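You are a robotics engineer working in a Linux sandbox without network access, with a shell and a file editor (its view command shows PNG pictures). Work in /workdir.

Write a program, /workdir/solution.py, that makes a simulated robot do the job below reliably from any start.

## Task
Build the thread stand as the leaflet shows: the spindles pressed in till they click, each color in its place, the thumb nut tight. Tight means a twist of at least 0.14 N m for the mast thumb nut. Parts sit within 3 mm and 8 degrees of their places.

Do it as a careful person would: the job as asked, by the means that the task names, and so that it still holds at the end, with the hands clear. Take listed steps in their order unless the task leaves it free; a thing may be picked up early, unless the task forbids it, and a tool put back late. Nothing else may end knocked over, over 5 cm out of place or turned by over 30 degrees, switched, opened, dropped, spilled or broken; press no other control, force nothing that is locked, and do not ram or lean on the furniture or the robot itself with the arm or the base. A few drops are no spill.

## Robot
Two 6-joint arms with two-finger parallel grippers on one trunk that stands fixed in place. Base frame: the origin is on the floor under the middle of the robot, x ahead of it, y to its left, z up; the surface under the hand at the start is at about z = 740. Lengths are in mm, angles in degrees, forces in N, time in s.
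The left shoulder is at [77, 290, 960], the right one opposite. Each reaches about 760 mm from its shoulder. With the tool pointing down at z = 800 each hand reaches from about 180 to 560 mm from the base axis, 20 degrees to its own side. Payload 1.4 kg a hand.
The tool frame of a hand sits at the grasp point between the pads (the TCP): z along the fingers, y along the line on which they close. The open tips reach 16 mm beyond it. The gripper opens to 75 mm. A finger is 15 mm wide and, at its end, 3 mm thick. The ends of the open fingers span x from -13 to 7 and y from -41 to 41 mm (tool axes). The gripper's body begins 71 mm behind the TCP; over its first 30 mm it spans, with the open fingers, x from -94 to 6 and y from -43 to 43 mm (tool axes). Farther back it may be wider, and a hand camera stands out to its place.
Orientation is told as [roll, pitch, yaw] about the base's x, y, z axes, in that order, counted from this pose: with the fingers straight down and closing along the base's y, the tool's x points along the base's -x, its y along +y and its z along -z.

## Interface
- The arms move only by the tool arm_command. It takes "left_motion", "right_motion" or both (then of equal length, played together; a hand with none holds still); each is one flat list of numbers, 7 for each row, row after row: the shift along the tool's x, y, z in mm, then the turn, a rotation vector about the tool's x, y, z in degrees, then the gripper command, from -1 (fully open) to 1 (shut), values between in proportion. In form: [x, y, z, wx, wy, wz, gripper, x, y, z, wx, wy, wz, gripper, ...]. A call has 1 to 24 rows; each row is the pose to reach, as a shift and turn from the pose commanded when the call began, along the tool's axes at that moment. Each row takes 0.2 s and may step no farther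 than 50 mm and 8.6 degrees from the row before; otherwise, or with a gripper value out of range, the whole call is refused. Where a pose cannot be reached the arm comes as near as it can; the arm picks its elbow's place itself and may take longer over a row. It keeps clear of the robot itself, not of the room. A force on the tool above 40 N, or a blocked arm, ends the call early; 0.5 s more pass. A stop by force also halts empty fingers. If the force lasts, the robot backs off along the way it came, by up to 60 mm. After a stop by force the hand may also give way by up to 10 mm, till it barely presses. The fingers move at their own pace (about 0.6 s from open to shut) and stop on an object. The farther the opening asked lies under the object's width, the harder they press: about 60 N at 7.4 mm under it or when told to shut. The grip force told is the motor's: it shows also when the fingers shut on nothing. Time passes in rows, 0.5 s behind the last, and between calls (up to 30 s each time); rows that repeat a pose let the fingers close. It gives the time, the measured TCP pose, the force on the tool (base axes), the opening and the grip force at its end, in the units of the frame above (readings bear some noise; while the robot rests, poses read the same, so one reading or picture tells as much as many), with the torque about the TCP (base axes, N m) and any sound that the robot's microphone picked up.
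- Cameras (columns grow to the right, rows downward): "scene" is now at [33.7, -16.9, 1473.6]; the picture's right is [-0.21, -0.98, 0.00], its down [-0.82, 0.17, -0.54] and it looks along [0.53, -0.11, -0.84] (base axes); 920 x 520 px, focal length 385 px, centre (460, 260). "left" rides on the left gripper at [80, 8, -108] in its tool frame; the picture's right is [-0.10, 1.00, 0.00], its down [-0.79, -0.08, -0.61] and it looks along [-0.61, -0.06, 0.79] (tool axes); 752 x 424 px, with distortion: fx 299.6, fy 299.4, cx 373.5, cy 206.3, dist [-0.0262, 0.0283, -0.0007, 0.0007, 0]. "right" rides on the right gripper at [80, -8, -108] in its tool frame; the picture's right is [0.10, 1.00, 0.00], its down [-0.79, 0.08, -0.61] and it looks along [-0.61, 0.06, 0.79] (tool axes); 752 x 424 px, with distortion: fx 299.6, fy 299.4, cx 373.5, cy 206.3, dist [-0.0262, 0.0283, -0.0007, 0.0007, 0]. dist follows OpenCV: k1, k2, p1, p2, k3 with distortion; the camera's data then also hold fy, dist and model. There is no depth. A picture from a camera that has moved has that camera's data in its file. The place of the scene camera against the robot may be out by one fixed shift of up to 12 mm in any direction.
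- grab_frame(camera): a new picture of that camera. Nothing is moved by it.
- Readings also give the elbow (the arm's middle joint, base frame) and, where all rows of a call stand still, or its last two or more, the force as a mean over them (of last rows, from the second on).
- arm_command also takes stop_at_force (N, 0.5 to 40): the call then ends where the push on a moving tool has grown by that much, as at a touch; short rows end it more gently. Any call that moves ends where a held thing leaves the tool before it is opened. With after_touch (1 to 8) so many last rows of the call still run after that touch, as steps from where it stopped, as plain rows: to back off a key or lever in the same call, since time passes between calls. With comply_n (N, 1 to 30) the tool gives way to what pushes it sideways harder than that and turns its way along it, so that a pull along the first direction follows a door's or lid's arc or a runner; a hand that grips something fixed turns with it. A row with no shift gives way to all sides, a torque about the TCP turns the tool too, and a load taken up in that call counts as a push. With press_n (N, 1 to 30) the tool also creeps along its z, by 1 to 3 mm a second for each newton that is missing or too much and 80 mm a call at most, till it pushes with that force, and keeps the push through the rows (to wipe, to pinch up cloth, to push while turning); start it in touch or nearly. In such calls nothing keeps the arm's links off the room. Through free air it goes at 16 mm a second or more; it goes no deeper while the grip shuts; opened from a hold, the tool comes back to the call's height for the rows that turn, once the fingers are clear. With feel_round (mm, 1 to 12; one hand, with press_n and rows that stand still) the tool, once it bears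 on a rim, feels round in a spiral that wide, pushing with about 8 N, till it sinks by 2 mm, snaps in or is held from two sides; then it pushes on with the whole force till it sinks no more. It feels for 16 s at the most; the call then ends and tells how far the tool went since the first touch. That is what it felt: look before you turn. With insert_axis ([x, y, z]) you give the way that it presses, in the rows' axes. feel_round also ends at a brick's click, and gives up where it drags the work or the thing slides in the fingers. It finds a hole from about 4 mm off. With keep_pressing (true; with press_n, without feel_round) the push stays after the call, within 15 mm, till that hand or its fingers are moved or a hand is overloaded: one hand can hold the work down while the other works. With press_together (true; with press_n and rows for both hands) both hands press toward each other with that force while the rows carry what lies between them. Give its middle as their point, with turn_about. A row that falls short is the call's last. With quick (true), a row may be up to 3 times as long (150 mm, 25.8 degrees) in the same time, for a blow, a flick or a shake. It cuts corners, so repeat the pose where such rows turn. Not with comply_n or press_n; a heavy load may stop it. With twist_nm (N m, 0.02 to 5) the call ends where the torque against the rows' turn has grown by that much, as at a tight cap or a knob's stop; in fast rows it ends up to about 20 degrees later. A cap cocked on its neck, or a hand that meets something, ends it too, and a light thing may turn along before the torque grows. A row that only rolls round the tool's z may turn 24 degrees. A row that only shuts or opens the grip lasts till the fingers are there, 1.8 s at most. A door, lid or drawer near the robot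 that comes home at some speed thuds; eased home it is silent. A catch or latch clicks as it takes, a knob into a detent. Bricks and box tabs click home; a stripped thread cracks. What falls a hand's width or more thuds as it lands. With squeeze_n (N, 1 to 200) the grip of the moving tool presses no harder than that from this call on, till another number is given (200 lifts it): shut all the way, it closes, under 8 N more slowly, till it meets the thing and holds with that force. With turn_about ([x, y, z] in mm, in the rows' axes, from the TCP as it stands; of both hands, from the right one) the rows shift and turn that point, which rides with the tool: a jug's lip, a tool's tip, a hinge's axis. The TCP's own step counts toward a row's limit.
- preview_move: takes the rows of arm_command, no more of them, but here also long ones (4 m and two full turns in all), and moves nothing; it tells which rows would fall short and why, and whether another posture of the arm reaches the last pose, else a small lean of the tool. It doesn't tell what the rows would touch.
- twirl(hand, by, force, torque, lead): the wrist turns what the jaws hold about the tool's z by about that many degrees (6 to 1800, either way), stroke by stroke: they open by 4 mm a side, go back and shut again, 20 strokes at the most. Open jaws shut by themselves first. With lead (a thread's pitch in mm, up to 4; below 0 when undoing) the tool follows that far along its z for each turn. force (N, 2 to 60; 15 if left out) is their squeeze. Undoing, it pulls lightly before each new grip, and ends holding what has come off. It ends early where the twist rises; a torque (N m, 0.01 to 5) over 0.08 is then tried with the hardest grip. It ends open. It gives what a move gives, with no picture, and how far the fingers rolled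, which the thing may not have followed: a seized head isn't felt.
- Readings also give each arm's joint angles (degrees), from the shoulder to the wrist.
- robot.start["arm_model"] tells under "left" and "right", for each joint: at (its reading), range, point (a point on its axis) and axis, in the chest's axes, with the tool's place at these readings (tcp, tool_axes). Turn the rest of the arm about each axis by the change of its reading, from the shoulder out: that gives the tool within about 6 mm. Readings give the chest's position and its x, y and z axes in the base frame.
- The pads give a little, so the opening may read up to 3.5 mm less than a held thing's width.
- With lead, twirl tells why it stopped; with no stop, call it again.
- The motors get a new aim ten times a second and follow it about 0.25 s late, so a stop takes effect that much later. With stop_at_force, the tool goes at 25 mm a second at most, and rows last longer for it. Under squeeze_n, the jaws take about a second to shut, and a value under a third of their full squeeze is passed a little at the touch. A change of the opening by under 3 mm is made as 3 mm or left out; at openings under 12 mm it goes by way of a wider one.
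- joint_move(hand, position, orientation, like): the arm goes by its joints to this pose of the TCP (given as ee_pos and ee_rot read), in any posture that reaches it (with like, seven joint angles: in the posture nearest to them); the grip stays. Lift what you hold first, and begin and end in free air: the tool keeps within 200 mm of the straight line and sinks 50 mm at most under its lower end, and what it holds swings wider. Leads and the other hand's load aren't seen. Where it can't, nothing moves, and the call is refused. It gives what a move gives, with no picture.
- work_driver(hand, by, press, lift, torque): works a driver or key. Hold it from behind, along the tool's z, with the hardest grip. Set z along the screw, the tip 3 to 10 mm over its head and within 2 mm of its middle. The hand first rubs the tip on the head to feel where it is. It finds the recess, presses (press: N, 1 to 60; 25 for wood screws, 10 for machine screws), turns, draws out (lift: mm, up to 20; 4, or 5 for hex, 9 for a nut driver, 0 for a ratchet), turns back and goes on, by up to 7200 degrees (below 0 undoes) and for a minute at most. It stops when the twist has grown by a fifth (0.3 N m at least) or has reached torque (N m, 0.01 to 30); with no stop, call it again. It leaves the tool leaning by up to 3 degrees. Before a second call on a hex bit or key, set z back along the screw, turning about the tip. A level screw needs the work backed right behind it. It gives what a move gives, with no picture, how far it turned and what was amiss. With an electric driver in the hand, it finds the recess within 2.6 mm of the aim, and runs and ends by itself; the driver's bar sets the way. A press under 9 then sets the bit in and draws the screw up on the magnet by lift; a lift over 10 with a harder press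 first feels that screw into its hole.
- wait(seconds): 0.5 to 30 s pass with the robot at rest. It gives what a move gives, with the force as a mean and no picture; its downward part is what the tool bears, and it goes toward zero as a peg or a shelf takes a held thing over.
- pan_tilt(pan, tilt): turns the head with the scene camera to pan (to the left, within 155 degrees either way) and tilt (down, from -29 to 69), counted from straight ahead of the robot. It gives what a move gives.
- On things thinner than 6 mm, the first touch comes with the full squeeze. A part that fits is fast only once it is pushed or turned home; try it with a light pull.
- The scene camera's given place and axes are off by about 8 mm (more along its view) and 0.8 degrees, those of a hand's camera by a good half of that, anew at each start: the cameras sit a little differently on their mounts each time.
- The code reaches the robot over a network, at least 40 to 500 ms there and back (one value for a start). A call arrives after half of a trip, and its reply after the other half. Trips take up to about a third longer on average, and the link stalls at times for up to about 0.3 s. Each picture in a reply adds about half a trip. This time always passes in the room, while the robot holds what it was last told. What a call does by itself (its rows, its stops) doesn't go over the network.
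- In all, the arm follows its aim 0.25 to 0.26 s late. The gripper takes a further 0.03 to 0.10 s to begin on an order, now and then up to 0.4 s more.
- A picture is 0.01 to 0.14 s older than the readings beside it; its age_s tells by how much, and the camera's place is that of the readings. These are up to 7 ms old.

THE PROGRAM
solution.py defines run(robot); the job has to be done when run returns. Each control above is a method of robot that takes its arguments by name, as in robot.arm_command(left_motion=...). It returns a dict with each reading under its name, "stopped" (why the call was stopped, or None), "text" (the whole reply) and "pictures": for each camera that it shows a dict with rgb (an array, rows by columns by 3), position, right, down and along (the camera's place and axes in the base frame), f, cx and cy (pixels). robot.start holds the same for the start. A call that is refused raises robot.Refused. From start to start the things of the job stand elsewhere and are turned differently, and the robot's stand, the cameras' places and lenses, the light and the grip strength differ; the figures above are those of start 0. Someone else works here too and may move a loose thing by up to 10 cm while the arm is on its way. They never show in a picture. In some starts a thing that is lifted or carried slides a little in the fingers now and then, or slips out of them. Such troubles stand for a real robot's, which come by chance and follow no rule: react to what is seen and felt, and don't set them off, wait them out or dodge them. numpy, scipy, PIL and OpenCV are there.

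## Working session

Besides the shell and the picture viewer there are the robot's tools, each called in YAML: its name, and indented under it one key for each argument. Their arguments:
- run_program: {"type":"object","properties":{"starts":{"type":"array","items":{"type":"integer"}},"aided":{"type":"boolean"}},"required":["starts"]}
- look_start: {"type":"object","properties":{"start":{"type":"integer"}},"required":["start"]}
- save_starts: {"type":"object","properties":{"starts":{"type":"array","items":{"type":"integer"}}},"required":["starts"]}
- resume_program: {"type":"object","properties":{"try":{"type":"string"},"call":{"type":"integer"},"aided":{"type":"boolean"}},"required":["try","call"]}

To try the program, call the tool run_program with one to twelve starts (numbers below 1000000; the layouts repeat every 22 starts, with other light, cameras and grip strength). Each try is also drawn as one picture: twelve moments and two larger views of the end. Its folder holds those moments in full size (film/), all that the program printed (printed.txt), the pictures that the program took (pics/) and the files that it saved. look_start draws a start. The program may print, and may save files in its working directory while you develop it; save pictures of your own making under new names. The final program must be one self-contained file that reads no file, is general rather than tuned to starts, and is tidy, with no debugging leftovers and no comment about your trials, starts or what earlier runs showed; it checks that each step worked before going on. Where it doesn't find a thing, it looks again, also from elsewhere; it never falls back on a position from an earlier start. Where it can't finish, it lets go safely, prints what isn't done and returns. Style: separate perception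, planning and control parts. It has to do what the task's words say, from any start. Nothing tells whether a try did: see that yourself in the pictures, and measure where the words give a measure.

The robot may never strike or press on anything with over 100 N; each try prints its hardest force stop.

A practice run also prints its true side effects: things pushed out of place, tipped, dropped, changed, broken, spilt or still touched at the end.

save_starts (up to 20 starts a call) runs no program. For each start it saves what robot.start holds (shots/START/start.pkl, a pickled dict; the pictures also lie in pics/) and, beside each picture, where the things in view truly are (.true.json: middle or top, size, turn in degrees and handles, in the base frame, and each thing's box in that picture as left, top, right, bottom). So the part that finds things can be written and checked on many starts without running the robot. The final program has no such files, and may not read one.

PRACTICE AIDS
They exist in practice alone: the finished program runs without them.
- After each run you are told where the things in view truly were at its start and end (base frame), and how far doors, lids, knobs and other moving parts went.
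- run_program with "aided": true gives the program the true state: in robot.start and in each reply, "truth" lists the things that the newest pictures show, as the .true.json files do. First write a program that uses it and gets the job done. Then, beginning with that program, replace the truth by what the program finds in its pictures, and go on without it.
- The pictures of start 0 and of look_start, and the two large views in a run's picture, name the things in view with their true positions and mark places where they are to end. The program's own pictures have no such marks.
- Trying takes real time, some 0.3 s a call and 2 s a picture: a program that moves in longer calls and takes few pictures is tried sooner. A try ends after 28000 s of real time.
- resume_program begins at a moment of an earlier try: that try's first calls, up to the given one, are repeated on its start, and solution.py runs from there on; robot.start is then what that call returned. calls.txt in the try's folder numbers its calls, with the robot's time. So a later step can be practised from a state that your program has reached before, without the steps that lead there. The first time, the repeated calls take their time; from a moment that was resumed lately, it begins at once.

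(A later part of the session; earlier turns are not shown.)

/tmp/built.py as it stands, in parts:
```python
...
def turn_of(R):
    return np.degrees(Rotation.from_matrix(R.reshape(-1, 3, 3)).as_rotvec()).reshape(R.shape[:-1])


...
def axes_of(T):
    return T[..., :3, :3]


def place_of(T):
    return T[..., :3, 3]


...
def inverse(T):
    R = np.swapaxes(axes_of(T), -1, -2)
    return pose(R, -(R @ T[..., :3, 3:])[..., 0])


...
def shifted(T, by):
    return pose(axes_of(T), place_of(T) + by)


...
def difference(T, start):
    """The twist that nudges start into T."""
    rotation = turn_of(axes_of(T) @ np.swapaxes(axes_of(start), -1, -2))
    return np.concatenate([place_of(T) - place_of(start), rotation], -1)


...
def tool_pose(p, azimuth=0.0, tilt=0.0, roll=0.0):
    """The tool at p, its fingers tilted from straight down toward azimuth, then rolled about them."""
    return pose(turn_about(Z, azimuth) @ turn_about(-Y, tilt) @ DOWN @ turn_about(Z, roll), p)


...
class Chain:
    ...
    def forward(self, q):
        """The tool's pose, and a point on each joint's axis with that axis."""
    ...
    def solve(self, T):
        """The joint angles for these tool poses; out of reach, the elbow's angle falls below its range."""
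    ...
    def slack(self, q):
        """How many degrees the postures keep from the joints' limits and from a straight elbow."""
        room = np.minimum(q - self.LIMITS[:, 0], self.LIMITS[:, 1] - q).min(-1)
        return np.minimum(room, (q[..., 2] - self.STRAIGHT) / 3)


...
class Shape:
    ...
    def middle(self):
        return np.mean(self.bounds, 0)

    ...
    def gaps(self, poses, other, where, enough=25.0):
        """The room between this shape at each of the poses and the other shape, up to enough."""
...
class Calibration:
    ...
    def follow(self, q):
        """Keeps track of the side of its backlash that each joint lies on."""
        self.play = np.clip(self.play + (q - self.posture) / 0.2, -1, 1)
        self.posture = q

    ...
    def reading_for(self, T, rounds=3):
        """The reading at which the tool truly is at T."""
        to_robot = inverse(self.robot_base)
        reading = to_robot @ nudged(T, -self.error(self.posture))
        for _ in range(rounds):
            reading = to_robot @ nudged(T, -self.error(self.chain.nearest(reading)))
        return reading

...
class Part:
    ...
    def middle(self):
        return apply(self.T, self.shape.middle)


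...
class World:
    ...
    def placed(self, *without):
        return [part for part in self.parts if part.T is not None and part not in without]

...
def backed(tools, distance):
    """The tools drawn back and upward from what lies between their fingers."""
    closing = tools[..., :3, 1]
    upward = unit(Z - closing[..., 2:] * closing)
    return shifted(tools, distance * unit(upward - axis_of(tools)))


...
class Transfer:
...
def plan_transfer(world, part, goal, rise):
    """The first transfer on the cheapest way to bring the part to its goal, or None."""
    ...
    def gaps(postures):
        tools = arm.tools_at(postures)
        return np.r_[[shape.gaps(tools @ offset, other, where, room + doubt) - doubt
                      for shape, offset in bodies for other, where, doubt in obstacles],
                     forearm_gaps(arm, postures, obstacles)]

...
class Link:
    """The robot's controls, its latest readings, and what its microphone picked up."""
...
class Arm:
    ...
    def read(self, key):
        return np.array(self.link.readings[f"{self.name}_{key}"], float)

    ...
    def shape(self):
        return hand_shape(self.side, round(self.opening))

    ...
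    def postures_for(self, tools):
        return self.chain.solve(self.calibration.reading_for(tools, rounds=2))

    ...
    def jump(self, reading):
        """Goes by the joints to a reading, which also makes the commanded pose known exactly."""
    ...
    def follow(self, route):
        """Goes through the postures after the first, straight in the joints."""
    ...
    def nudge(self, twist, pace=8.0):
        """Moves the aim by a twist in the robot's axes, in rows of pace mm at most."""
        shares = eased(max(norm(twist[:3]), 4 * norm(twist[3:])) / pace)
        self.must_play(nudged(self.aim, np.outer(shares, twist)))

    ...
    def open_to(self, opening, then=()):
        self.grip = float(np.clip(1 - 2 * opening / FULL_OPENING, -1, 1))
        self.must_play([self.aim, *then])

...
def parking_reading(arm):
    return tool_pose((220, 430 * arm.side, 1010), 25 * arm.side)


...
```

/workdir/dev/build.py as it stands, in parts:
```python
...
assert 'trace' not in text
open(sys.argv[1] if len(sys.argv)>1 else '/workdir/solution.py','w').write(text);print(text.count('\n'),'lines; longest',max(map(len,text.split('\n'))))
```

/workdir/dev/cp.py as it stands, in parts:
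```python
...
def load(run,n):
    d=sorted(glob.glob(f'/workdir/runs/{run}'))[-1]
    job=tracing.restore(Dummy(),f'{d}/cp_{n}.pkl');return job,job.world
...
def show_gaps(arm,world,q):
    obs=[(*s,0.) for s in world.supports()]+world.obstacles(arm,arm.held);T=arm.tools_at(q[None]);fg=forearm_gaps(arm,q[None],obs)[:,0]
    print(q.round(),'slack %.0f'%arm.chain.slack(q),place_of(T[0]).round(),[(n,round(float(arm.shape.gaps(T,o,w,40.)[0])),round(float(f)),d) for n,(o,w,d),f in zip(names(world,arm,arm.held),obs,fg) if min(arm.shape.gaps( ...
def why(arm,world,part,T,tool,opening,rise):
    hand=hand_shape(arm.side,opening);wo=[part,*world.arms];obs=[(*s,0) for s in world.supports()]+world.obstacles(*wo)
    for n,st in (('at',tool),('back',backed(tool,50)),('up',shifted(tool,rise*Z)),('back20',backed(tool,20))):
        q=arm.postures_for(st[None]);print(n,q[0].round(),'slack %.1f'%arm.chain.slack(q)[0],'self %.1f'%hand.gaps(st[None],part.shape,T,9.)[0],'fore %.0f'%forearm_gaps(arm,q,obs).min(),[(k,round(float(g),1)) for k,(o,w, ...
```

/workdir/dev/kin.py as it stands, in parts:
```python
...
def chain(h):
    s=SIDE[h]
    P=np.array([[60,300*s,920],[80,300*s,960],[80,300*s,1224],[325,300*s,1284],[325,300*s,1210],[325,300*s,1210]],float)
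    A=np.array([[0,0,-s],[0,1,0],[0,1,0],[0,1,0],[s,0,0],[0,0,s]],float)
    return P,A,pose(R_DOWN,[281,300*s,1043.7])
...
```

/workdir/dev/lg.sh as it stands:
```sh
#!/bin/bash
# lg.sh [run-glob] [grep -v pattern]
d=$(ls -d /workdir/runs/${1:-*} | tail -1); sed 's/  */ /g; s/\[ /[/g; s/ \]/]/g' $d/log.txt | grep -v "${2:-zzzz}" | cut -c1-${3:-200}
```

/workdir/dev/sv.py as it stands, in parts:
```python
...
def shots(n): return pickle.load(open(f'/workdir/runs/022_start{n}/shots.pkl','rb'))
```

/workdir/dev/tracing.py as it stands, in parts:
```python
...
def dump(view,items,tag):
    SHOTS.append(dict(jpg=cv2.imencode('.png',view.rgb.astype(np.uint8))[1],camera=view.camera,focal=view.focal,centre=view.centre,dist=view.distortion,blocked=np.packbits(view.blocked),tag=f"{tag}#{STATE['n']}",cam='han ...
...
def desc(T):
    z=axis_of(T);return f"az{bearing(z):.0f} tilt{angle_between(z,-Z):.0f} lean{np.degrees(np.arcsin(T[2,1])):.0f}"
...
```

View /workdir/v/m.png

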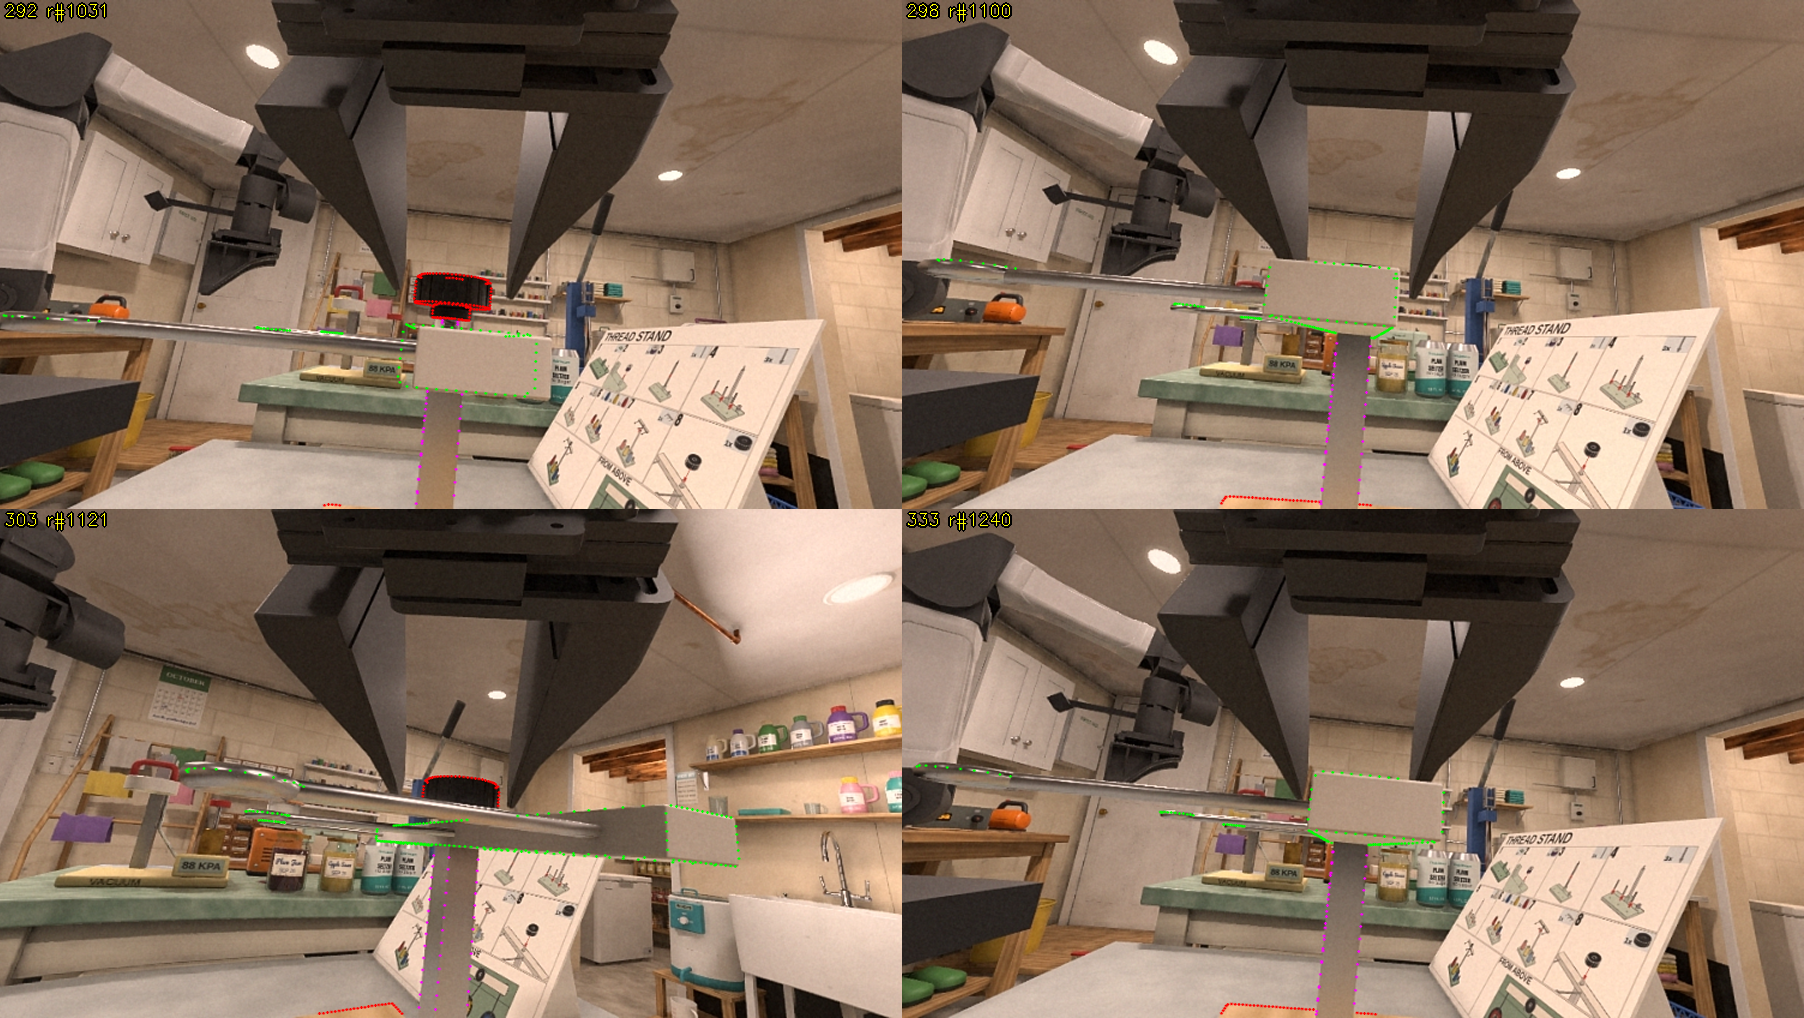

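```bash
cd /workdir; export OMP_NUM_THREADS=1 OPENBLAS_NUM_THREADS=1; dev/lg.sh "030_start65" "look" 190 | awk -F'[# ]' '($2>385 && $2<500) || ($2>60 && $2<110)' | head -70
```

```text
#64 closed cone holder w 19.4 g 17.8 off [2.4 1.7 3.4 0.5 -0.9 -0.2]
#68 fit cone holder [17] 0.69/144 [1.1 0.9 4.8 -3.2 -1.9 0.3] err[-2.2 -0.2 1.3] tilt 3.3/3 base [0.1 0.2 -0.]
#73 set_down cone holder err[-2.4 0.8 1.] tilt 0.7/0
#76 base 0.8058871259848128 [-0.12 -0.1 0. 0. 0. 0.05]
#76 moved? cone holder
#78 recognise cone holder [18] sup [0.69] lvl True lead 0.76 ev 136 SURE [-6. -264. 15.] err[0.2 0.5 0.9] tilt 0.7/0
#78 PLAN bobbin [-143. -126. -5.] right final=True cost 2.7 az100 tilt10 lean-0 hold az0 tilt10 lean0 to [39. -80. 22.]
#82 fit bobbin [19] 0.66/70 [-0.6 0.6 0. 0. 0. 0.] err[0.1 1.2 -0.1] tilt 0.0/0 base [0.1 0.2 -0.]
#84 fit bobbin [20] 0.51/71 [0.3 0.3 -0. 0. 0. 0.] err[0.4 1.5 -0.1] tilt 0.0/0 base [0.1 0.2 0.]
#88 closed bobbin w 19.1 g 19.6 off [-1.7 -0.3 0.4 -0.1 0.2 -0.]
#90 fit bobbin [21] 0.62/89 [0.7 -0.8 0.5 0.9 0.5 -0.2] err[0.1 0.7 0.1] tilt 1.1/1 base [0.1 0.2 0.]
#96 fit bobbin [22, 23] 0.59/89 0.50/34 [-1.8 -0.3 1.7 0.8 -1. 0.] err[-0.6 0.3 1.6] tilt 0.7/1 base [0.1 0.2 -0.]
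#96 measured 2 2 0.39
#96 line_up bobbin miss [2.8 -2.2 -13.3 -0.7 0. 0.] 
#104 fit bobbin [24, 25] 0.58/89 0.49/28 [-1.8 -0.1 1.6 0. -1.4 0.1] err[0.2 0.8 1.4] tilt 1.1/1 base [0.1 0.1 -0.]
#104 measured 2 2 0.4
#104 line_up bobbin miss [-1.1 0.4 -3.1 0.6 1. 0.] 
#106 bear off[0.1 0.1 11. -0.4 -0.1 -0.2] push[-0.2 -0.1 -0.6] F[-0.2 -0.2 -0.9] w19.1
#107 slid off[0.7 0.5 1.6 0. -0.4 -0.2] push[0.1 -0. -0.9] F[0.4 0.6 1.] w19.1
#108 rub off[0.1 -0. 1.1 0.1 -0.1 -0.1] push[-0. 0. -2.6] F[-1. -0.5 3.9] w19.1
#388 fit cone holder [91, 92] 0.72/183 0.54/38 [0.3 0.7 0.4 0.2 -0.4 -0.] err[0.7 -0. -0.3] tilt 0.5/0 base [-0.6 0.3 -0.1]
#388 seated cone holder [0.32 0.65 0.44 0.16 -0.44 -0.01] 0.7133771118336503 0.716994196926616 [0.24 0.63 0.43 0.15 -0.16 -0.]
#388 STEP cone holder clock 949.1 real 1232 cpu 94
#393 base 0.7420706382478095 [-0.1 0.08 0. 0. 0. -0.02]
#393 PLAN red cone [-136. -221. 8.] right final=False cost 4.8 az-179 tilt4 lean-0 hold az180 tilt100 lean0 to [-10. -233. 22.]
#396 fit red cone [93] 0.71/224 [0.4 0. 0.1 0. -0. -0.] err[0.1 0.1 0.3] tilt 96.4/96 base [-0.6 0.2 -0.1]
#398 fit red cone [94] 0.71/237 [-0.2 -0. -0.1 0. -0. -0.] err[-0.1 0. 0.3] tilt 96.4/96 base [-0.6 0.2 -0.1]
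#402 closed red cone w 40.3 g 22.6 off [-1.2 -0.2 -0.9 -0. 0.3 0.1]
#405 ! arm_command stopped in row 16 (right hand): the held thing left the tool; the commanded pose is now the measured one
#407 MISHAP the red cone slipped out of the right hand @ check_hold < play < must_play < follow < travel < set_down < fetch < install
#409 base 0.7533878897341413 [-0.13 0.03 0. 0. 0. -0.03]
#410 base 0.7531254444053106 [-0.15 0.04 0. 0. 0. -0.04]
#413 recognise red cone [95] sup [0.62] lvl False lead 0.61 ev 113 - [-261. -276. 8.] err[-1.2 0.1 0.2] tilt 93.8/97
#415 recognise red cone [95, 96] sup [0.58 0.59] lvl True lead 0.57 ev 228 SURE [-261. -276. 8.] err[-1.3 0.2 0.4] tilt 95.8/97
#415 PLAN red cone [-261. -276. 8.] right final=True cost 1.1 az143 tilt41 lean-0 hold az0 tilt55 lean0 to [-26. 76. 26.]
#418 fit red cone [97] 0.73/186 [-1.6 -0.8 0.2 -0. -0. 0.1] err[-2.9 -0.6 0.6] tilt 95.8/97 base [-0.5 0.1 -0.1]
#420 fit red cone [98] 0.73/207 [1.3 0.4 0.1 0. 0. -0.] err[-1.7 -0.2 0.7] tilt 95.8/97 base [-0.5 0.1 -0.1]
#429 ! arm_command the right forearm leant on something, up to 6 N
#437 closed red cone w 0.0 g 0.0 off [-25.2 84.8 1.9 0.4 -0.8 -0.1]
#441 MISHAP the fingers missed the red cone @ take < fetch < install
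#443 base 0.7373842228687264 [0.09 0.17 0. 0. 0. -0.15]
#445 base 0.7382070497554287 [0.05 0.16 0. 0. 0. -0.15]
#445 moved? yellow cone
#447 recognise yellow cone [99] sup [0.71] lvl True lead 0.71 ev 116 SURE [-126. -158. 8.] err[0.2 -0.2 0.2] tilt 96.4/96
#449 recognise red cone [100] sup [0.04] lvl True lead 0.00 ev 0 - [-262. -242. 8.] err[-47.2 -69.7 0.8] tilt 95.8/96
#453 recognise red cone [101] sup [0.69] lvl True lead 0.55 ev 91 SURE [-215. -173. 8.] err[-0.5 -1. 0.3] tilt 96.2/96
#453 PLAN red cone [-215. -173. 8.] right final=True cost 4.1 az128 tilt28 lean10 hold az0 tilt70 lean0 to [-26. 75. 26.]
#456 fit red cone [102] 0.65/122 [-0.3 -0.2 0.1 -0. -0.1 0.2] err[-0.7 -1.2 0.4] tilt 96.1/96 base [-0.6 0.1 -0.1]
#458 fit red cone [103] 0.65/122 [0. -0.1 0.1 -0. -0. 0.1] err[-0.7 -1.3 0.5] tilt 96.1/96 base [-0.6 0.1 -0.1]
#471 MISHAP arm_command was refused: row 16 steps farther than a row can; nothing moved @ call < _send < play < must_play < nudge < correct < settle < take < fetch < install
#473 base 0.7533623429524663 [-0.15 0.06 0. 0. 0. -0.1]
#475 base 0.756729030248543 [-0.18 0.07 0. 0. 0. -0.1]
#475 moved? yellow cone
#477 recognise yellow cone [104] sup [0.72] lvl True lead 0.56 ev 150 SURE [-127. -158. 8.] err[-0.6 -0.3 0.1] tilt 96.4/96
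#479 recognise red cone [105] sup [0.65] lvl True lead 0.58 ev 83 SURE [-216. -174. 8.] err[-1. -1.6 0.7] tilt 96.2/96
#479 PLAN red cone [-216. -174. 8.] right final=True cost 4.0 az129 tilt28 lean10 hold az0 tilt70 lean0 to [-26. 75. 26.]
#482 fit red cone [106] 0.69/107 [-0. 0.2 0.1 0. 0.1 -0.4] err[-1. -1.4 0.8] tilt 96.2/96 base [-0.6 0.1 -0.1]
#484 fit red cone [107] 0.68/111 [0.2 0.1 0.1 0. 0. 0.2] err[-0.8 -1.3 0.9] tilt 96.2/96 base [-0.6 0.2 -0.1]
#497 MISHAP arm_command was refused: row 20 steps farther than a row can; nothing moved @ call < _send < play < must_play < nudge < correct < settle < take < fetch < install
#499 base 0.7496936379735963 [-0.17 0.09 0. 0. 0. -0.11]
```

View /workdir/runs/030_start65/film.png

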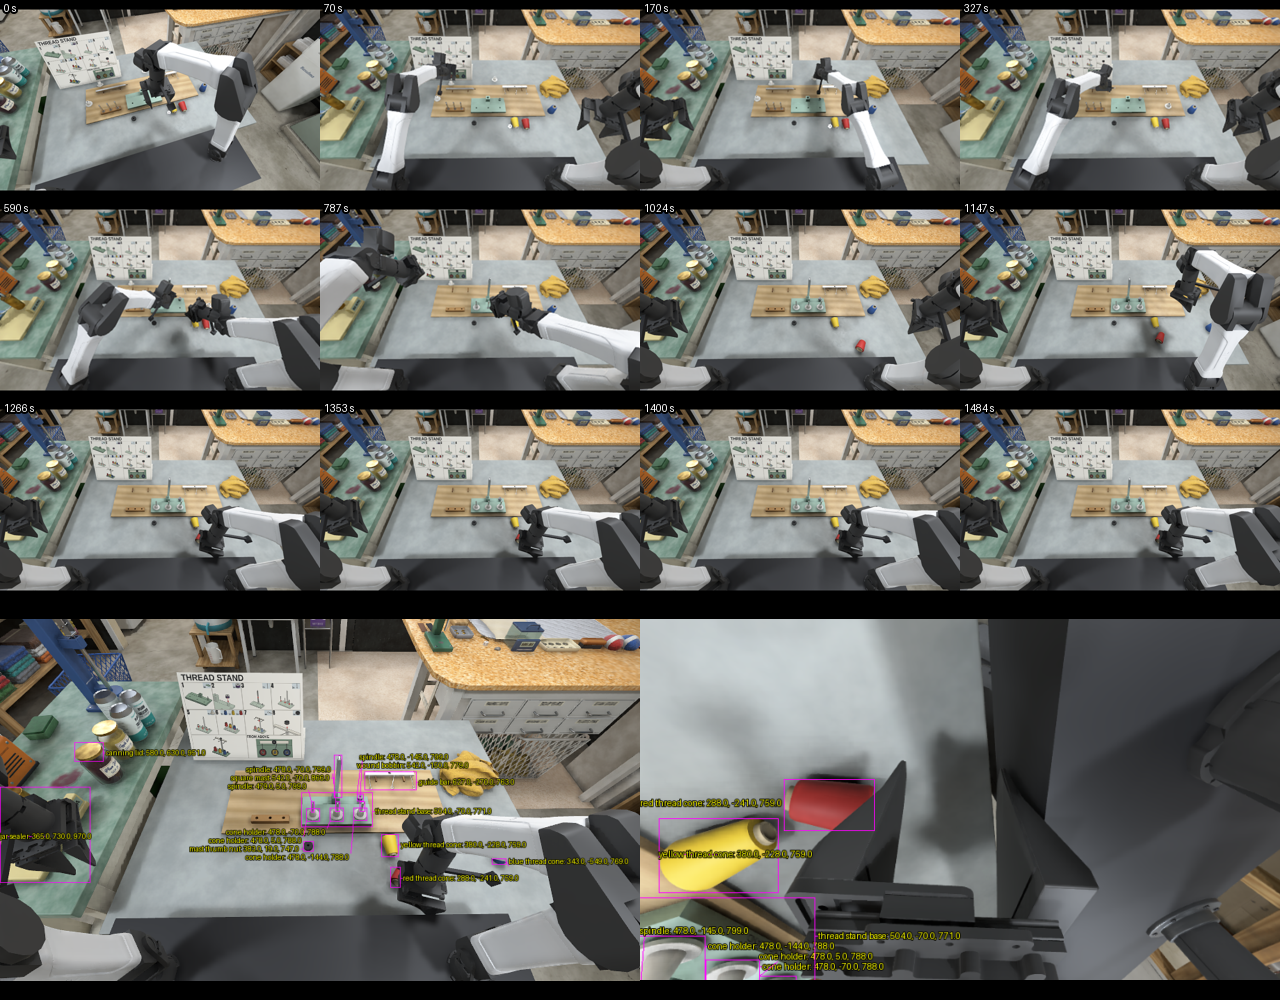

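```bash
cd /workdir; export OMP_NUM_THREADS=1 OPENBLAS_NUM_THREADS=1; ls runs/030_start65/*.pkl; sed -n 415,475p runs/030_start65/calls.txt | tr '\n' ';' | cut -c1-1500; cat > /tmp/t2.py <<'E'
import sys;sys.path[:0]=['/workdir/dev']
from cp import *
for n in (441,471,497):
    job,w=load('030_start65',n);arm=w.arms[1]
    red=[p for p in w.parts if p.colour=='red'][0]
    print(n,'reading',place_of(arm.reading),'aim',place_of(arm.aim),difference(arm.aim,arm.reading),'q',arm.posture,'qaim',arm.chain.solve(arm.aim))
    show_gaps(arm,w,arm.posture)
    print([(p.name,p.middle.round()) for p in w.placed() if p.kind is CONE])
    t=plan_transfer(w,red,w.base@SPINDLE_SEATS[0]@at(0,0,8),80)
    why(t.arm,w,red,red.T,red.T@t.tool_on_part,60,30)
E
python3 /tmp/t2.py
```

```text
runs/030_start65/cp_113.pkl
runs/030_start65/cp_167.pkl
runs/030_start65/cp_203.pkl
runs/030_start65/cp_246.pkl
runs/030_start65/cp_283.pkl
runs/030_start65/cp_319.pkl
runs/030_start65/cp_354.pkl
runs/030_start65/cp_388.pkl
runs/030_start65/cp_407.pkl
runs/030_start65/cp_441.pkl
runs/030_start65/cp_471.pkl
runs/030_start65/cp_49.pkl
runs/030_start65/cp_497.pkl
runs/030_start65/cp_521.pkl
runs/030_start65/cp_543.pkl
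runs/030_start65/cp_565.pkl
runs/030_start65/cp_587.pkl
runs/030_start65/cp_609.pkl
runs/030_start65/shots.pkl
415 1035.6 s grab_frame;416 1041.7 s arm_command;417 1046.3 s arm_command;418 1046.8 s grab_frame;419 1050.4 s arm_command;420 1050.8 s grab_frame;421 1053.4 s arm_command;422 1059.2 s arm_command;423 1065.0 s arm_command;424 1070.7 s arm_command;425 1076.5 s arm_command;426 1080.4 s arm_command;427 1086.2 s arm_command;428 1089.4 s arm_command;429 1095.1 s arm_command;430 1096.5 s arm_command;431 1102.2 s arm_command;432 1104.0 s arm_command;433 1109.7 s arm_command;434 1112.3 s arm_command;435 1118.1 s arm_command;436 1121.2 s arm_command;437 1124.4 s arm_command;438 1126.0 s arm_command;439 1131.7 s arm_command;440 1137.5 s arm_command;441 1140.8 s arm_command;442 1143.5 s arm_command;443 1143.9 s grab_frame;444 1146.1 s arm_command;445 1146.6 s grab_frame;446 1151.2 s arm_command;447 1151.7 s grab_frame;448 1156.7 s arm_command;449 1157.1 s grab_frame;450 1162.5 s arm_command;451 1162.9 s grab_frame;452 1166.6 s arm_command;453 1167.0 s grab_frame;454 1172.2 s arm_command;455 1173.8 s arm_command;456 1174.3 s grab_frame;457 1176.5 s arm_command;458 1177.0 s grab_frame;459 1178.9 s arm_command;460 1184.3 s arm_command;461 1186.7 s arm_command;462 1188.4 s arm_command;463 1190.2 s arm_command;464 1191.9 s arm_command;465 1194.1 s arm_command;466 1197.4 s arm_command;467 1202.6 s arm_command;468 1204.9 s arm_command;469 1207.3 s arm_command;470 1209.2 s arm_command;471 1211.5 s arm_command;472 1211.9 s grab_frame;473 1214.1 s arm_command;474 1214.5 s grab_frame;475 1216.8 s 
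441 reading [ 308.6 -330.8  836.9] aim [ 266.27 -363.02  811.98] [-42.33 -32.22 -24.92  -1.78  -0.62 -73.98] q [  8.44  47.19  93.4   78.19 108.14 -21.29] qaim [-24.89  48.55  98.16  74.36  82.58  10.79]
[  8.  47.  93.  78. 108. -21.] slack 10 [-196. -259.   82.] []
[('red cone', array([-262., -276.,    8.])), ('yellow cone', array([-127., -158.,    8.])), ('blue cone', array([ -40., -405.,   20.]))]
at [-24.  54. 103.  64.  82.  11.] slack 23.5 self 9.0 fore 41 [('table', 1.1)]
back [-25.  49.  98.  74.  83.  11.] slack 13.6 self 9.0 fore 50 []
up [-24.  49. 104.  69.  82.  11.] slack 19.2 self 9.0 fore 41 []
back20 [-25.  51. 101.  68.  82.  11.] slack 19.6 self 9.0 fore 34 []
471 reading [ 195.5 -282.3  838.1] aim [ 383.89 -167.87  699.94] [ 188.39  114.43 -138.16   17.16  -35.88  170.8 ] q [ 14.99  -4.48 144.64  50.99  82.79 -62.76] qaim [  7.44  43.92 127.26   4.19  71.7  118.  ]
[ 15.  -4. 145.  51.  83. -63.] slack 30 [-306. -209.   85.] [('trunk', -11, 53, 0.0)]
[('red cone', array([-216., -173.,    8.])), ('yellow cone', array([-126., -158.,    8.])), ('blue cone', array([ -40., -405.,   20.]))]
at [ -4.  40. 117.  44.  70.  23.] slack 34.5 self 8.9 fore 71 [('table', 0.8), ('yellow cone', 3.9)]
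back [ -6.  33. 114.  54.  71.  21.] slack 33.3 self 9.0 fore 91 []
up [ -4.  35. 117.  49.  70.  23.] slack 34.3 self 8.6 fore 91 []
back20 [ -5.  37. 116.  48.  71.  22.] slack 34.1 self 9.0 fore 85 []
497 reading [ 195.  -280.   836.7] aim [ 387.34 -171.27  701.71] [ 192.34  108.73 -134.99   17.89  -33.05  173.77] q [ 16.    -2.06 143.51  51.08  83.24 -59.26] qaim [  7.22  43.34 127.2    4.35  72.69 118.  ]
[ 16.  -2. 144.  51.  83. -59.] slack 31 [-306. -207.   83.] [('trunk', -10, 49, 0.0)]
[('red cone', array([-216., -173.,    8.])), ('yellow cone', array([-127., -158.,    8.])), ('blue cone', array([ -40., -405.,   20.]))]
at [ -4.  40. 117.  44.  70.  23.] slack 34.4 self 8.9 fore 71 [('table', 1.2), ('yellow cone', 4.0)]
back [ -6.  33. 113.  55.  71.  21.] slack 33.1 self 9.0 fore 90 []
up [ -4.  35. 116.  50.  70.  23.] slack 34.2 self 8.6 fore 91 []
back20 [ -5.  37. 116.  48.  71.  22.] slack 34.0 self 9.0 fore 84 []
```

```bash
cd /workdir; export OMP_NUM_THREADS=1 OPENBLAS_NUM_THREADS=1; cat > /tmp/t3.py <<'E'
import sys;sys.path[:0]=['/workdir/dev']
from cp import *
import pickle
job,w=load('030_start65',441);arm=w.arms[1]
red=[p for p in w.parts if p.colour=='red'][0]
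t=plan_transfer(w,red,w.base@SPINDLE_SEATS[0]@at(0,0,8),80)
tool=red.T@t.tool_on_part
R=[arm.calibration.reading_for(backed(tool,d)) for d in (50,18,3)]
print([place_of(r) for r in R])
for r in R: 
    print('trunk gap',arm.shape.gaps(r[None],TRUNK,np.eye(4),100.))
pickle.dump(R,open('/tmp/R.pkl','wb'))
job,w=load('030_start65',407);arm=w.arms[1];print('407',place_of(arm.reading),difference(arm.aim,arm.reading))
job,w=load('030_start65',388);arm=w.arms[1];print('388',place_of(arm.reading),difference(arm.aim,arm.reading))
E
python3 /tmp/t3.py; cat > solution.py <<'E'
import sys;sys.path[:0]=['/workdir/src','/workdir/dev']
from n_job import *
import pickle
np.set_printoptions(precision=1,suppress=True,linewidth=200)
class S:
    def __init__(s,r): s.r=r;s.start=r.start;s.Refused=r.Refused
    def __getattr__(s,n):
        def f(**k):
            r=getattr(s.r,n)(**k);print(n,[l for l in r['text'].split('\n') if not l.startswith(('left_','chest','head','clock','right_ft','right_grip','right_ee'))]);return r
        return f
def run(robot):
    link=Link(S(robot));L,A=Arm(link,'left'),Arm(link,'right')
    for a in (L,A): a.jump(parking_reading(a))
    R=pickle.load(open('/tmp/R.pkl','rb'))
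    A.open_to(60)
    up=shifted(R[0],60*Z)
    A.follow([A.posture,A.chain.solve(up),A.chain.solve(R[0])]);print(difference(A.aim,A.reading),A.chain.solve(A.aim))
    for r in R[1:]:
        A.nudge(difference(shifted(r,8*Z),A.aim),5);print(difference(A.aim,A.reading),A.chain.solve(A.aim))
    A.nudge(difference(R[0],A.aim),5);print(difference(A.aim,A.reading))
E
```

```text
[array([ 266.04, -363.15,  812.09]), array([ 256.74, -356.74,  781.98]), array([ 252.39, -353.74,  767.85])]
trunk gap [49.42]
trunk gap [52.79]
trunk gap [47.12]
407 [ 476.6 -334.1  808.1] [-0.   0.2  0.  -0.  -0.   0.1]
388 [ 467.  -149.   840.9] [-0.03  0.42  3.75  0.06 -0.22  0.  ]
```

run_program:
  starts: [65]
  aided: true

```text
start 65: the program ran to its end; ended at 18 s after 8 calls; force stops 0; side effects: none; picture: runs/031_start65/film.png
truly, at the start (base frame, mm): cone holder middle [705.0, 193.0, 760.0], turned 0.0 degrees; red thread cone middle [371.0, -291.0, 759.0], turned 69.0 degrees; cone holder middle [561.0, 269.0, 765.0], turned -134.0 degrees; yellow thread cone middle [380.0, -228.0, 759.0], turned 74.0 degrees; cone holder middle [748.0, -134.0, 754.0], turned 38.0 degrees; blue thread cone middle [464.0, -476.0, 769.0], turned 166.0 degrees; square mast middle [638.0, 114.0, 765.0], turned 46.0 degrees; guide bar middle [627.0, -270.0, 763.0], turned -90.0 degrees; wound bobbin middle [361.0, -197.0, 746.0], turned -42.0 degrees; spindle middle [473.0, 182.0, 797.0], turned -90.0 degrees; spindle middle [473.0, 140.0, 797.0], turned -90.0 degrees; spindle middle [473.0, 98.0, 797.0], turned -90.0 degrees; mast thumb nut middle [383.0, 19.0, 747.0], turned -62.0 degrees; thread stand base middle [504.0, -70.0, 771.0], turned -90.0 degrees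; jar sealer middle [365.0, 730.0, 970.0], turned 0.0 degrees; jar sealer pump middle [435.0, 750.0, 996.0], slid to -0.0 (shut 0.0, open 40.0)
truly, at the end (base frame, mm): cone holder middle [705.0, 193.0, 760.0], turned 0.0 degrees; red thread cone middle [371.0, -291.0, 759.0], turned 69.0 degrees; cone holder middle [561.0, 269.0, 765.0], turned -134.0 degrees; yellow thread cone middle [380.0, -228.0, 759.0], turned 74.0 degrees; cone holder middle [748.0, -134.0, 754.0], turned 38.0 degrees; blue thread cone middle [464.0, -476.0, 769.0], turned 166.0 degrees; square mast middle [638.0, 114.0, 765.0], turned 46.0 degrees; guide bar middle [627.0, -270.0, 763.0], turned -90.0 degrees; wound bobbin middle [361.0, -197.0, 746.0], turned -42.0 degrees; spindle middle [473.0, 182.0, 797.0], turned -90.0 degrees; spindle middle [473.0, 140.0, 797.0], turned -90.0 degrees; spindle middle [473.0, 98.0, 797.0], turned -90.0 degrees; mast thumb nut middle [383.0, 19.0, 747.0], turned -62.0 degrees; jar sealer middle [365.0, 730.0, 970.0], turned 0.0 degrees; thread stand base middle [504.0, -70.0, 771.0], turned -90.0 degrees; jar sealer pump middle [435.0, 750.0, 996.0], slid to -0.0 (shut 0.0, open 40.0)
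truly, parts that move: jar sealer pump slides from 0 (shut) to 40 (open) mm: -0 at the start, -0 to -0 on the way, -0 at the end
joint_move ['right_joint angles: [31.3, 16.0, 0.0, 88.2, 75.9, 89.8, 31.2]', 'right_elbow: [138.9, -252.1, 1214.1]']
joint_move ['right_joint angles: [-36.5, -4.6, 0.0, 102.2, 82.0, 90.4, -11.3]', 'right_elbow: [58.9, -299.0, 1223.2]']
arm_command ['right_mean force: [0.54, -0.05, 0.05]', 'right_joint angles: [-36.5, -4.6, 0.0, 102.2, 82.1, 90.3, -11.5]', 'right_elbow: [58.9, -299.0, 1223.2]', "right joints allow a turn about the tool's z of: [140.0, -110.0]"]
arm_command ['right_joint angles: [-25.0, 40.1, 0.0, 96.7, 84.1, 83.0, 10.4]', 'right_elbow: [232.1, -380.0, 1162.2]', "right joints allow a turn about the tool's z of: [110.0, -130.0]"]
arm_command ['right_joint angles: [-24.8, 48.2, 0.0, 97.9, 74.8, 82.9, 10.6]', 'right_elbow: [257.0, -391.0, 1135.9]', "right joints allow a turn about the tool's z of: [110.0, -130.0]"]
[-0.9  0.9 -2.3  0.2  0.1 -0.5] [-24.9  48.5  98.2  74.4  82.7  10.8]
arm_command ['right_joint angles: [-24.5, 49.9, 0.0, 101.5, 69.5, 82.8, 10.8]', 'right_elbow: [262.1, -392.0, 1129.9]', "right joints allow a turn about the tool's z of: [110.0, -130.0]"]
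[-0.5  1.2 -2.1  0.1  0.1 -0.4] [-24.6  50.2 101.7  69.1  82.4  11. ]
arm_command ['right_joint angles: [-24.4, 51.9, 0.0, 102.7, 66.4, 82.7, 10.9]', 'right_elbow: [267.1, -394.0, 1123.1]', "right joints allow a turn about the tool's z of: [110.0, -130.0]"]
[-0.8  1.5 -0.3  0.1  0.1 -0.4] [-24.4  51.8 103.   66.2  82.3  11.1]
arm_command ['right_joint angles: [-24.7, 49.0, 0.0, 98.3, 74.2, 82.7, 10.9]', 'right_elbow: [259.0, -392.2, 1133.0]', "right joints allow a turn about the tool's z of: [110.0, -130.0]"]
[ 0.8 -1.4  2.2 -0.  -0.3 -0.2]
```

```bash
cd /workdir; export OMP_NUM_THREADS=1 OPENBLAS_NUM_THREADS=1; dev/lg.sh "030_start65" "zzz" 190 | awk -F'[# ]' '($2>402 && $2<460)' | grep "look"; sed -n 403,416p runs/030_start65/calls.txt; python3 - <<'E'
import sys;sys.path[:0]=['/workdir/dev']
from cp import *
import pickle
S=pickle.load(open('/workdir/runs/030_start65/shots.pkl','rb'))
job,w=load('030_start65',441);arm=w.arms[1]
for i in range(93,104):
    T=S[i]['camera']@inverse(arm.mount);print(i,S[i]['tag'],place_of(T).round(),tracing.desc(T),arm.postures_for(T).round())
E
```

```text
#411 lookout r cost 0.6 az -10 tilt 15 [-256. -272. 131.] legs 1
#413 look 95 r sup 0.73/125 0.72/234 0.49/30 0.84/84 0.51/25 0.56/22 0.53/22 0.59/65 0.56/62 0.55/63 ign 0 tw [-0.8 1.1 -1.2 0.1 0.1 0.1]
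#413 lookout r cost 2.6 az -85 tilt 15 [-266. -235. 104.] legs 1
#415 look 96 r sup 0.74/123 0.71/233 0.48/29 0.85/84 0.50/25 0.54/23 0.51/23 0.58/65 0.55/62 0.55/64 ign 0 tw [-0. 0. -0.1 -0. -0. -0.]
#418 look 97 r sup 0.70/35 ign 10 tw [1.7 1.2 -0.8 0.1 -0.3 -0.]
#420 look 98 r sup 0.68/27 ign 10 tw [0.8 -0.2 0.4 -0. -0.1 0.]
#445 lookout r cost 0.6 az 14 tilt 15 [-162. -171. 92.] legs 1
#447 look 99 r sup 0.78/37 0.78/112 0.68/68 0.60/47 ign 6 tw [1.1 -0. 0.8 0.1 -0.2 0.1]
#447 lookout r cost 0.6 az -12 tilt 15 [-260. -277. 119.] legs 1
#449 look 100 r sup 0.72/31 ign 10 tw [0.4 -0.6 0.6 -0. -0.1 -0.1]
#451 lookout r cost 0.6 az 16 tilt 15 [-249. -186. 104.] legs 1
#453 look 101 r sup 0.67/21 0.73/144 0.31/8 0.55/12 0.23/8 0.50/28 0.63/79 0.66/94 ign 3 tw [0.2 0.3 -0.2 -0. -0.2 -0.]
#456 look 102 r sup 0.65/19 0.71/143 0.22/5 0.45/8 0.12/5 0.54/30 0.64/80 0.67/80 ign 4 tw [0.3 0.2 -0.2 0. -0.1 -0.]
#458 look 103 r sup 0.65/19 0.72/143 0.20/5 0.45/8 0.11/5 0.53/30 0.63/80 0.66/81 ign 4 tw [0.1 0.1 -0.3 -0. -0. -0.]
403 1007.6 s arm_command
404 1009.9 s arm_command
405 1014.5 s arm_command
406 1016.3 s arm_command
407 1017.5 s joint_move
408 1023.3 s arm_command
409 1023.8 s grab_frame
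410 1025.1 s grab_frame
411 1026.7 s grab_frame
412 1030.0 s arm_command
413 1030.4 s grab_frame
414 1035.2 s arm_command
415 1035.6 s grab_frame
416 1041.7 s arm_command
93 r#396 [-131. -223.   63.] az177 tilt3 lean0 [  1.  32. 104.  48.  90.   1.]
94 r#398 [-132. -222.   32.] az176 tilt3 lean0 [  1.  35. 106.  42.  90.   1.]
95 r#413 [-256. -273.  132.] az-10 tilt15 lean0 [-12. -17. 141.  42.  90.  -1.]
96 r#415 [-256. -273.  132.] az-10 tilt15 lean0 [-12. -17. 141.  42.  90.  -1.]
97 r#418 [-193. -259.   81.] az-143 tilt40 lean0 [  9.  47.  93.  78. 108. -21.]
98 r#420 [-202. -266.   53.] az-143 tilt40 lean0 [  8.  49.  97.  72. 109. -22.]
99 r#447 [-302. -127.   64.] az151 tilt13 lean12 [ 34.   5. 140.  41.  78. -46.]
100 r#449 [-236. -254.   94.] az147 tilt6 lean6 [  1.   6. 131.  49.  87. -55.]
101 r#453 [-305. -211.   90.] az152 tilt11 lean11 [ 14.  -7. 145.  51.  83. -65.]
102 r#456 [-306. -210.   88.] az155 tilt12 lean11 [ 15.  -6. 145.  51.  83. -64.]
103 r#458 [-306. -210.   88.] az155 tilt12 lean11 [ 15.  -6. 145.  51.  83. -64.]
```

```bash
cd /workdir; export OMP_NUM_THREADS=1 OPENBLAS_NUM_THREADS=1; cat > /tmp/t3.py <<'E'
import sys;sys.path[:0]=['/workdir/dev']
from cp import *
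import pickle
job,w=load('030_start65',441);arm=w.arms[1]
Q=[arm.postures_for(tool_pose((-256,-272,131),-10,15)),arm.postures_for(tool_pose((-266,-235,104),-85,15))]
print(Q)
for s in np.linspace(0,1,6): show_gaps(arm,w,Q[0]+s*(Q[1]-Q[0]))
pickle.dump(Q,open('/tmp/R.pkl','wb'))
E
python3 /tmp/t3.py; python3 - <<'E'
s=open('/workdir/solution.py').read()
s=s[:s.index("    A.open_to(60)")]+'''    for q in (R[0],R[1],R[0],A.chain.solve(parking_reading(A))):
        A.follow([A.posture,q]);print(difference(A.aim,A.reading),A.chain.solve(A.aim))
'''
s=s.replace("print(n,[","print(n,r['stopped'],[")
open('/workdir/solution.py','w').write(s)
E
```

```text
[array([-12.1 , -17.62, 141.57,  41.97,  90.01,  -1.1 ]), array([ -0.96, -13.96, 145.17,  48.19, 105.48,  84.74])]
[-12. -18. 142.  42.  90.  -1.] slack 33 [-256. -272.  131.] []
[-10. -17. 142.  43.  93.  16.] slack 33 [-262. -259.  125.] []
[ -8. -16. 143.  44.  96.  33.] slack 32 [-266. -248.  120.] []
[ -5. -15. 144.  46.  99.  50.] slack 31 [-268. -241.  115.] [('trunk', 17, 88, 0.0)]
[ -3. -15. 144.  47. 102.  68.] slack 31 [-267. -236.  109.] [('trunk', 15, 83, 0.0)]
[ -1. -14. 145.  48. 105.  85.] slack 30 [-266. -235.  104.] [('trunk', 13, 78, 0.0)]
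```

run_program:
  starts: [65]
  aided: true

```text
start 65: the program ran to its end; ended at 14 s after 6 calls; force stops 0; side effects: none; picture: runs/032_start65/film.png
truly, at the start (base frame, mm): cone holder middle [705.0, 193.0, 760.0], turned 0.0 degrees; red thread cone middle [371.0, -291.0, 759.0], turned 69.0 degrees; cone holder middle [561.0, 269.0, 765.0], turned -134.0 degrees; yellow thread cone middle [380.0, -228.0, 759.0], turned 74.0 degrees; cone holder middle [748.0, -134.0, 754.0], turned 38.0 degrees; blue thread cone middle [464.0, -476.0, 769.0], turned 166.0 degrees; square mast middle [638.0, 114.0, 765.0], turned 46.0 degrees; guide bar middle [627.0, -270.0, 763.0], turned -90.0 degrees; wound bobbin middle [361.0, -197.0, 746.0], turned -42.0 degrees; spindle middle [473.0, 182.0, 797.0], turned -90.0 degrees; spindle middle [473.0, 140.0, 797.0], turned -90.0 degrees; spindle middle [473.0, 98.0, 797.0], turned -90.0 degrees; mast thumb nut middle [383.0, 19.0, 747.0], turned -62.0 degrees; thread stand base middle [504.0, -70.0, 771.0], turned -90.0 degrees; jar sealer middle [365.0, 730.0, 970.0], turned 0.0 degrees; jar sealer pump middle [435.0, 750.0, 996.0], slid to -0.0 (shut 0.0, open 40.0)
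truly, at the end (base frame, mm): cone holder middle [705.0, 193.0, 760.0], turned 0.0 degrees; red thread cone middle [371.0, -291.0, 759.0], turned 69.0 degrees; cone holder middle [561.0, 269.0, 765.0], turned -134.0 degrees; yellow thread cone middle [380.0, -228.0, 759.0], turned 74.0 degrees; cone holder middle [748.0, -134.0, 754.0], turned 38.0 degrees; blue thread cone middle [464.0, -476.0, 769.0], turned 166.0 degrees; square mast middle [638.0, 114.0, 765.0], turned 46.0 degrees; guide bar middle [627.0, -270.0, 763.0], turned -90.0 degrees; wound bobbin middle [361.0, -197.0, 746.0], turned -42.0 degrees; spindle middle [473.0, 182.0, 797.0], turned -90.0 degrees; spindle middle [473.0, 140.0, 797.0], turned -90.0 degrees; spindle middle [473.0, 98.0, 797.0], turned -90.0 degrees; mast thumb nut middle [383.0, 19.0, 747.0], turned -62.0 degrees; jar sealer middle [365.0, 730.0, 970.0], turned 0.0 degrees; jar sealer pump middle [435.0, 750.0, 996.0], slid to -0.0 (shut 0.0, open 40.0); new plum jam jar middle [580.0, 630.0, 896.0], turned -10.0 degrees
truly, parts that move: jar sealer pump slides from 0 (shut) to 40 (open) mm: -0 at the start, -0 to -0 on the way, -0 at the end
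joint_move None ['right_joint angles: [31.3, 16.0, 0.0, 88.2, 75.9, 89.8, 31.2]', 'right_elbow: [138.9, -252.1, 1214.1]']
joint_move None ['right_joint angles: [-36.6, -4.5, 0.0, 102.1, 81.9, 90.3, -11.7]', 'right_elbow: [59.0, -299.0, 1223.0]']
arm_command None ['right_joint angles: [-12.3, -17.4, 0.0, 141.0, 42.6, 90.0, -1.3]', 'right_elbow: [2.0, -287.0, 1212.1]', "right joints allow a turn about the tool's z of: [130.0, -130.0]"]
[-0.   1.  -2.2 -0.  -0.2  0. ] [-12.1 -17.6 141.6  42.   90.   -1.1]
arm_command None ['right_joint angles: [-12.1, -17.5, 0.0, 141.2, 42.5, 90.0, -0.7]', 'right_elbow: [1.9, -288.1, 1212.0]', "right hand out of reach, approached as far as the arm can: row 3 (row 3: the arm would meet the robot's body; short by 5.0 mm and 5.0 degrees)", "right joints allow a turn about the tool's z of: [130.0, -130.0]"]
[ -9.3  35.8 -28.2  -1.8  -0.7 -74.4] [ -1.  -14.  145.2  48.2 105.5  84.7]
arm_command None ['right_joint angles: [-10.4, -7.0, 0.0, 126.8, 57.5, 76.1, -73.1]', 'right_elbow: [47.9, -297.8, 1221.9]', "right joints allow a turn about the tool's z of: [210.0, -40.0]"]
[-37.    1.3 -25.5  -1.6  -0.8 -74.2] [-12.1 -17.6 141.6  42.   90.   -1.1]
arm_command None ['right_joint angles: [-9.9, 14.7, 0.0, 78.1, 87.5, 88.3, -60.6]', 'right_elbow: [146.0, -315.0, 1215.1]', 'right hand out of reach, approached as far as the arm can: row 7 (row 7: joint 4 at its end (1 is at the shoulder); short by 9.0 mm and 1.0 degrees)', "right joints allow a turn about the tool's z of: [10.0, -50.0]"]
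[-141.1  -43.4  -12.1   -1.5    1.1  -75.7] [-36.6  -4.7 102.3  82.4  90.  -11.6]
```

```bash
cd /workdir; cat > solution.py <<'E'
import sys;sys.path[:0]=['/workdir/src','/workdir/dev']
from n_job import *
import pickle
def run(robot):
    link=Link(robot);L,A=Arm(link,'left'),Arm(link,'right')
    for a in (L,A): a.jump(parking_reading(a))
    A.jump(tool_pose((400,-300,880),0,20))
    rng=np.random.default_rng(0);out=[]
    while len(out)<900:
        T=tool_pose((rng.uniform(150,340),rng.uniform(-560,120),rng.uniform(755,1000)),rng.uniform(-180,180),rng.uniform(0,60),rng.normal()*15)
        q=A.chain.solve(T)
        if A.chain.slack(q)<4 or A.shape.gaps(T[None],TRUNK,np.eye(4))[0]<1: continue
        q0=A.chain.solve(A.aim)
        way=A.chain.forward(np.linspace(q0,q,5)[1:])[0]
        rows=inverse(A.aim)@way;rows=np.c_[place_of(rows),turn_of(axes_of(rows)),np.full(4,-1.)]
        try: r=robot.preview_move(right_motion=rows.ravel().tolist());t=r['text']
        except robot.Refused as e: t='REF '+str(e)
        out.append((q,t))
    pickle.dump(out,open('prev.pkl','wb'))
E
```

```text
(no output)
```

run_program:
  starts: [65]
  aided: true

```text
start 65: the program ran to its end; ended at 410 s after 903 calls; force stops 0; side effects: none; picture: runs/033_start65/film.png
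truly, at the start (base frame, mm): cone holder middle [705.0, 193.0, 760.0], turned 0.0 degrees; red thread cone middle [371.0, -291.0, 759.0], turned 69.0 degrees; cone holder middle [561.0, 269.0, 765.0], turned -134.0 degrees; yellow thread cone middle [380.0, -228.0, 759.0], turned 74.0 degrees; cone holder middle [748.0, -134.0, 754.0], turned 38.0 degrees; blue thread cone middle [464.0, -476.0, 769.0], turned 166.0 degrees; square mast middle [638.0, 114.0, 765.0], turned 46.0 degrees; guide bar middle [627.0, -270.0, 763.0], turned -90.0 degrees; wound bobbin middle [361.0, -197.0, 746.0], turned -42.0 degrees; spindle middle [473.0, 182.0, 797.0], turned -90.0 degrees; spindle middle [473.0, 140.0, 797.0], turned -90.0 degrees; spindle middle [473.0, 98.0, 797.0], turned -90.0 degrees; mast thumb nut middle [383.0, 19.0, 747.0], turned -62.0 degrees; thread stand base middle [504.0, -70.0, 771.0], turned -90.0 degrees; jar sealer middle [365.0, 730.0, 970.0], turned 0.0 degrees; jar sealer pump middle [435.0, 750.0, 996.0], slid to -0.0 (shut 0.0, open 40.0)
truly, at the end (base frame, mm): cone holder middle [705.0, 193.0, 760.0], turned 0.0 degrees; red thread cone middle [371.0, -291.0, 759.0], turned 69.0 degrees; cone holder middle [561.0, 269.0, 765.0], turned -134.0 degrees; yellow thread cone middle [380.0, -228.0, 759.0], turned 74.0 degrees; cone holder middle [748.0, -134.0, 754.0], turned 38.0 degrees; blue thread cone middle [464.0, -476.0, 769.0], turned 166.0 degrees; square mast middle [638.0, 114.0, 765.0], turned 46.0 degrees; guide bar middle [627.0, -270.0, 763.0], turned -90.0 degrees; wound bobbin middle [361.0, -197.0, 746.0], turned -42.0 degrees; spindle middle [473.0, 182.0, 797.0], turned -90.0 degrees; spindle middle [473.0, 140.0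, 797.0], turned -90.0 degrees; spindle middle [473.0, 98.0, 797.0], turned -90.0 degrees; mast thumb nut middle [383.0, 19.0, 747.0], turned -62.0 degrees; thread stand base middle [504.0, -70.0, 771.0], turned -90.0 degrees; thread stand parts board middle [558.0, -70.0, 753.0], turned -90.0 degrees; jar sealer middle [365.0, 730.0, 970.0], turned 0.0 degrees
truly, parts that move: jar sealer pump slides from 0 (shut) to 40 (open) mm: -0 at the start, -0 to -0 on the way, -0 at the end
```

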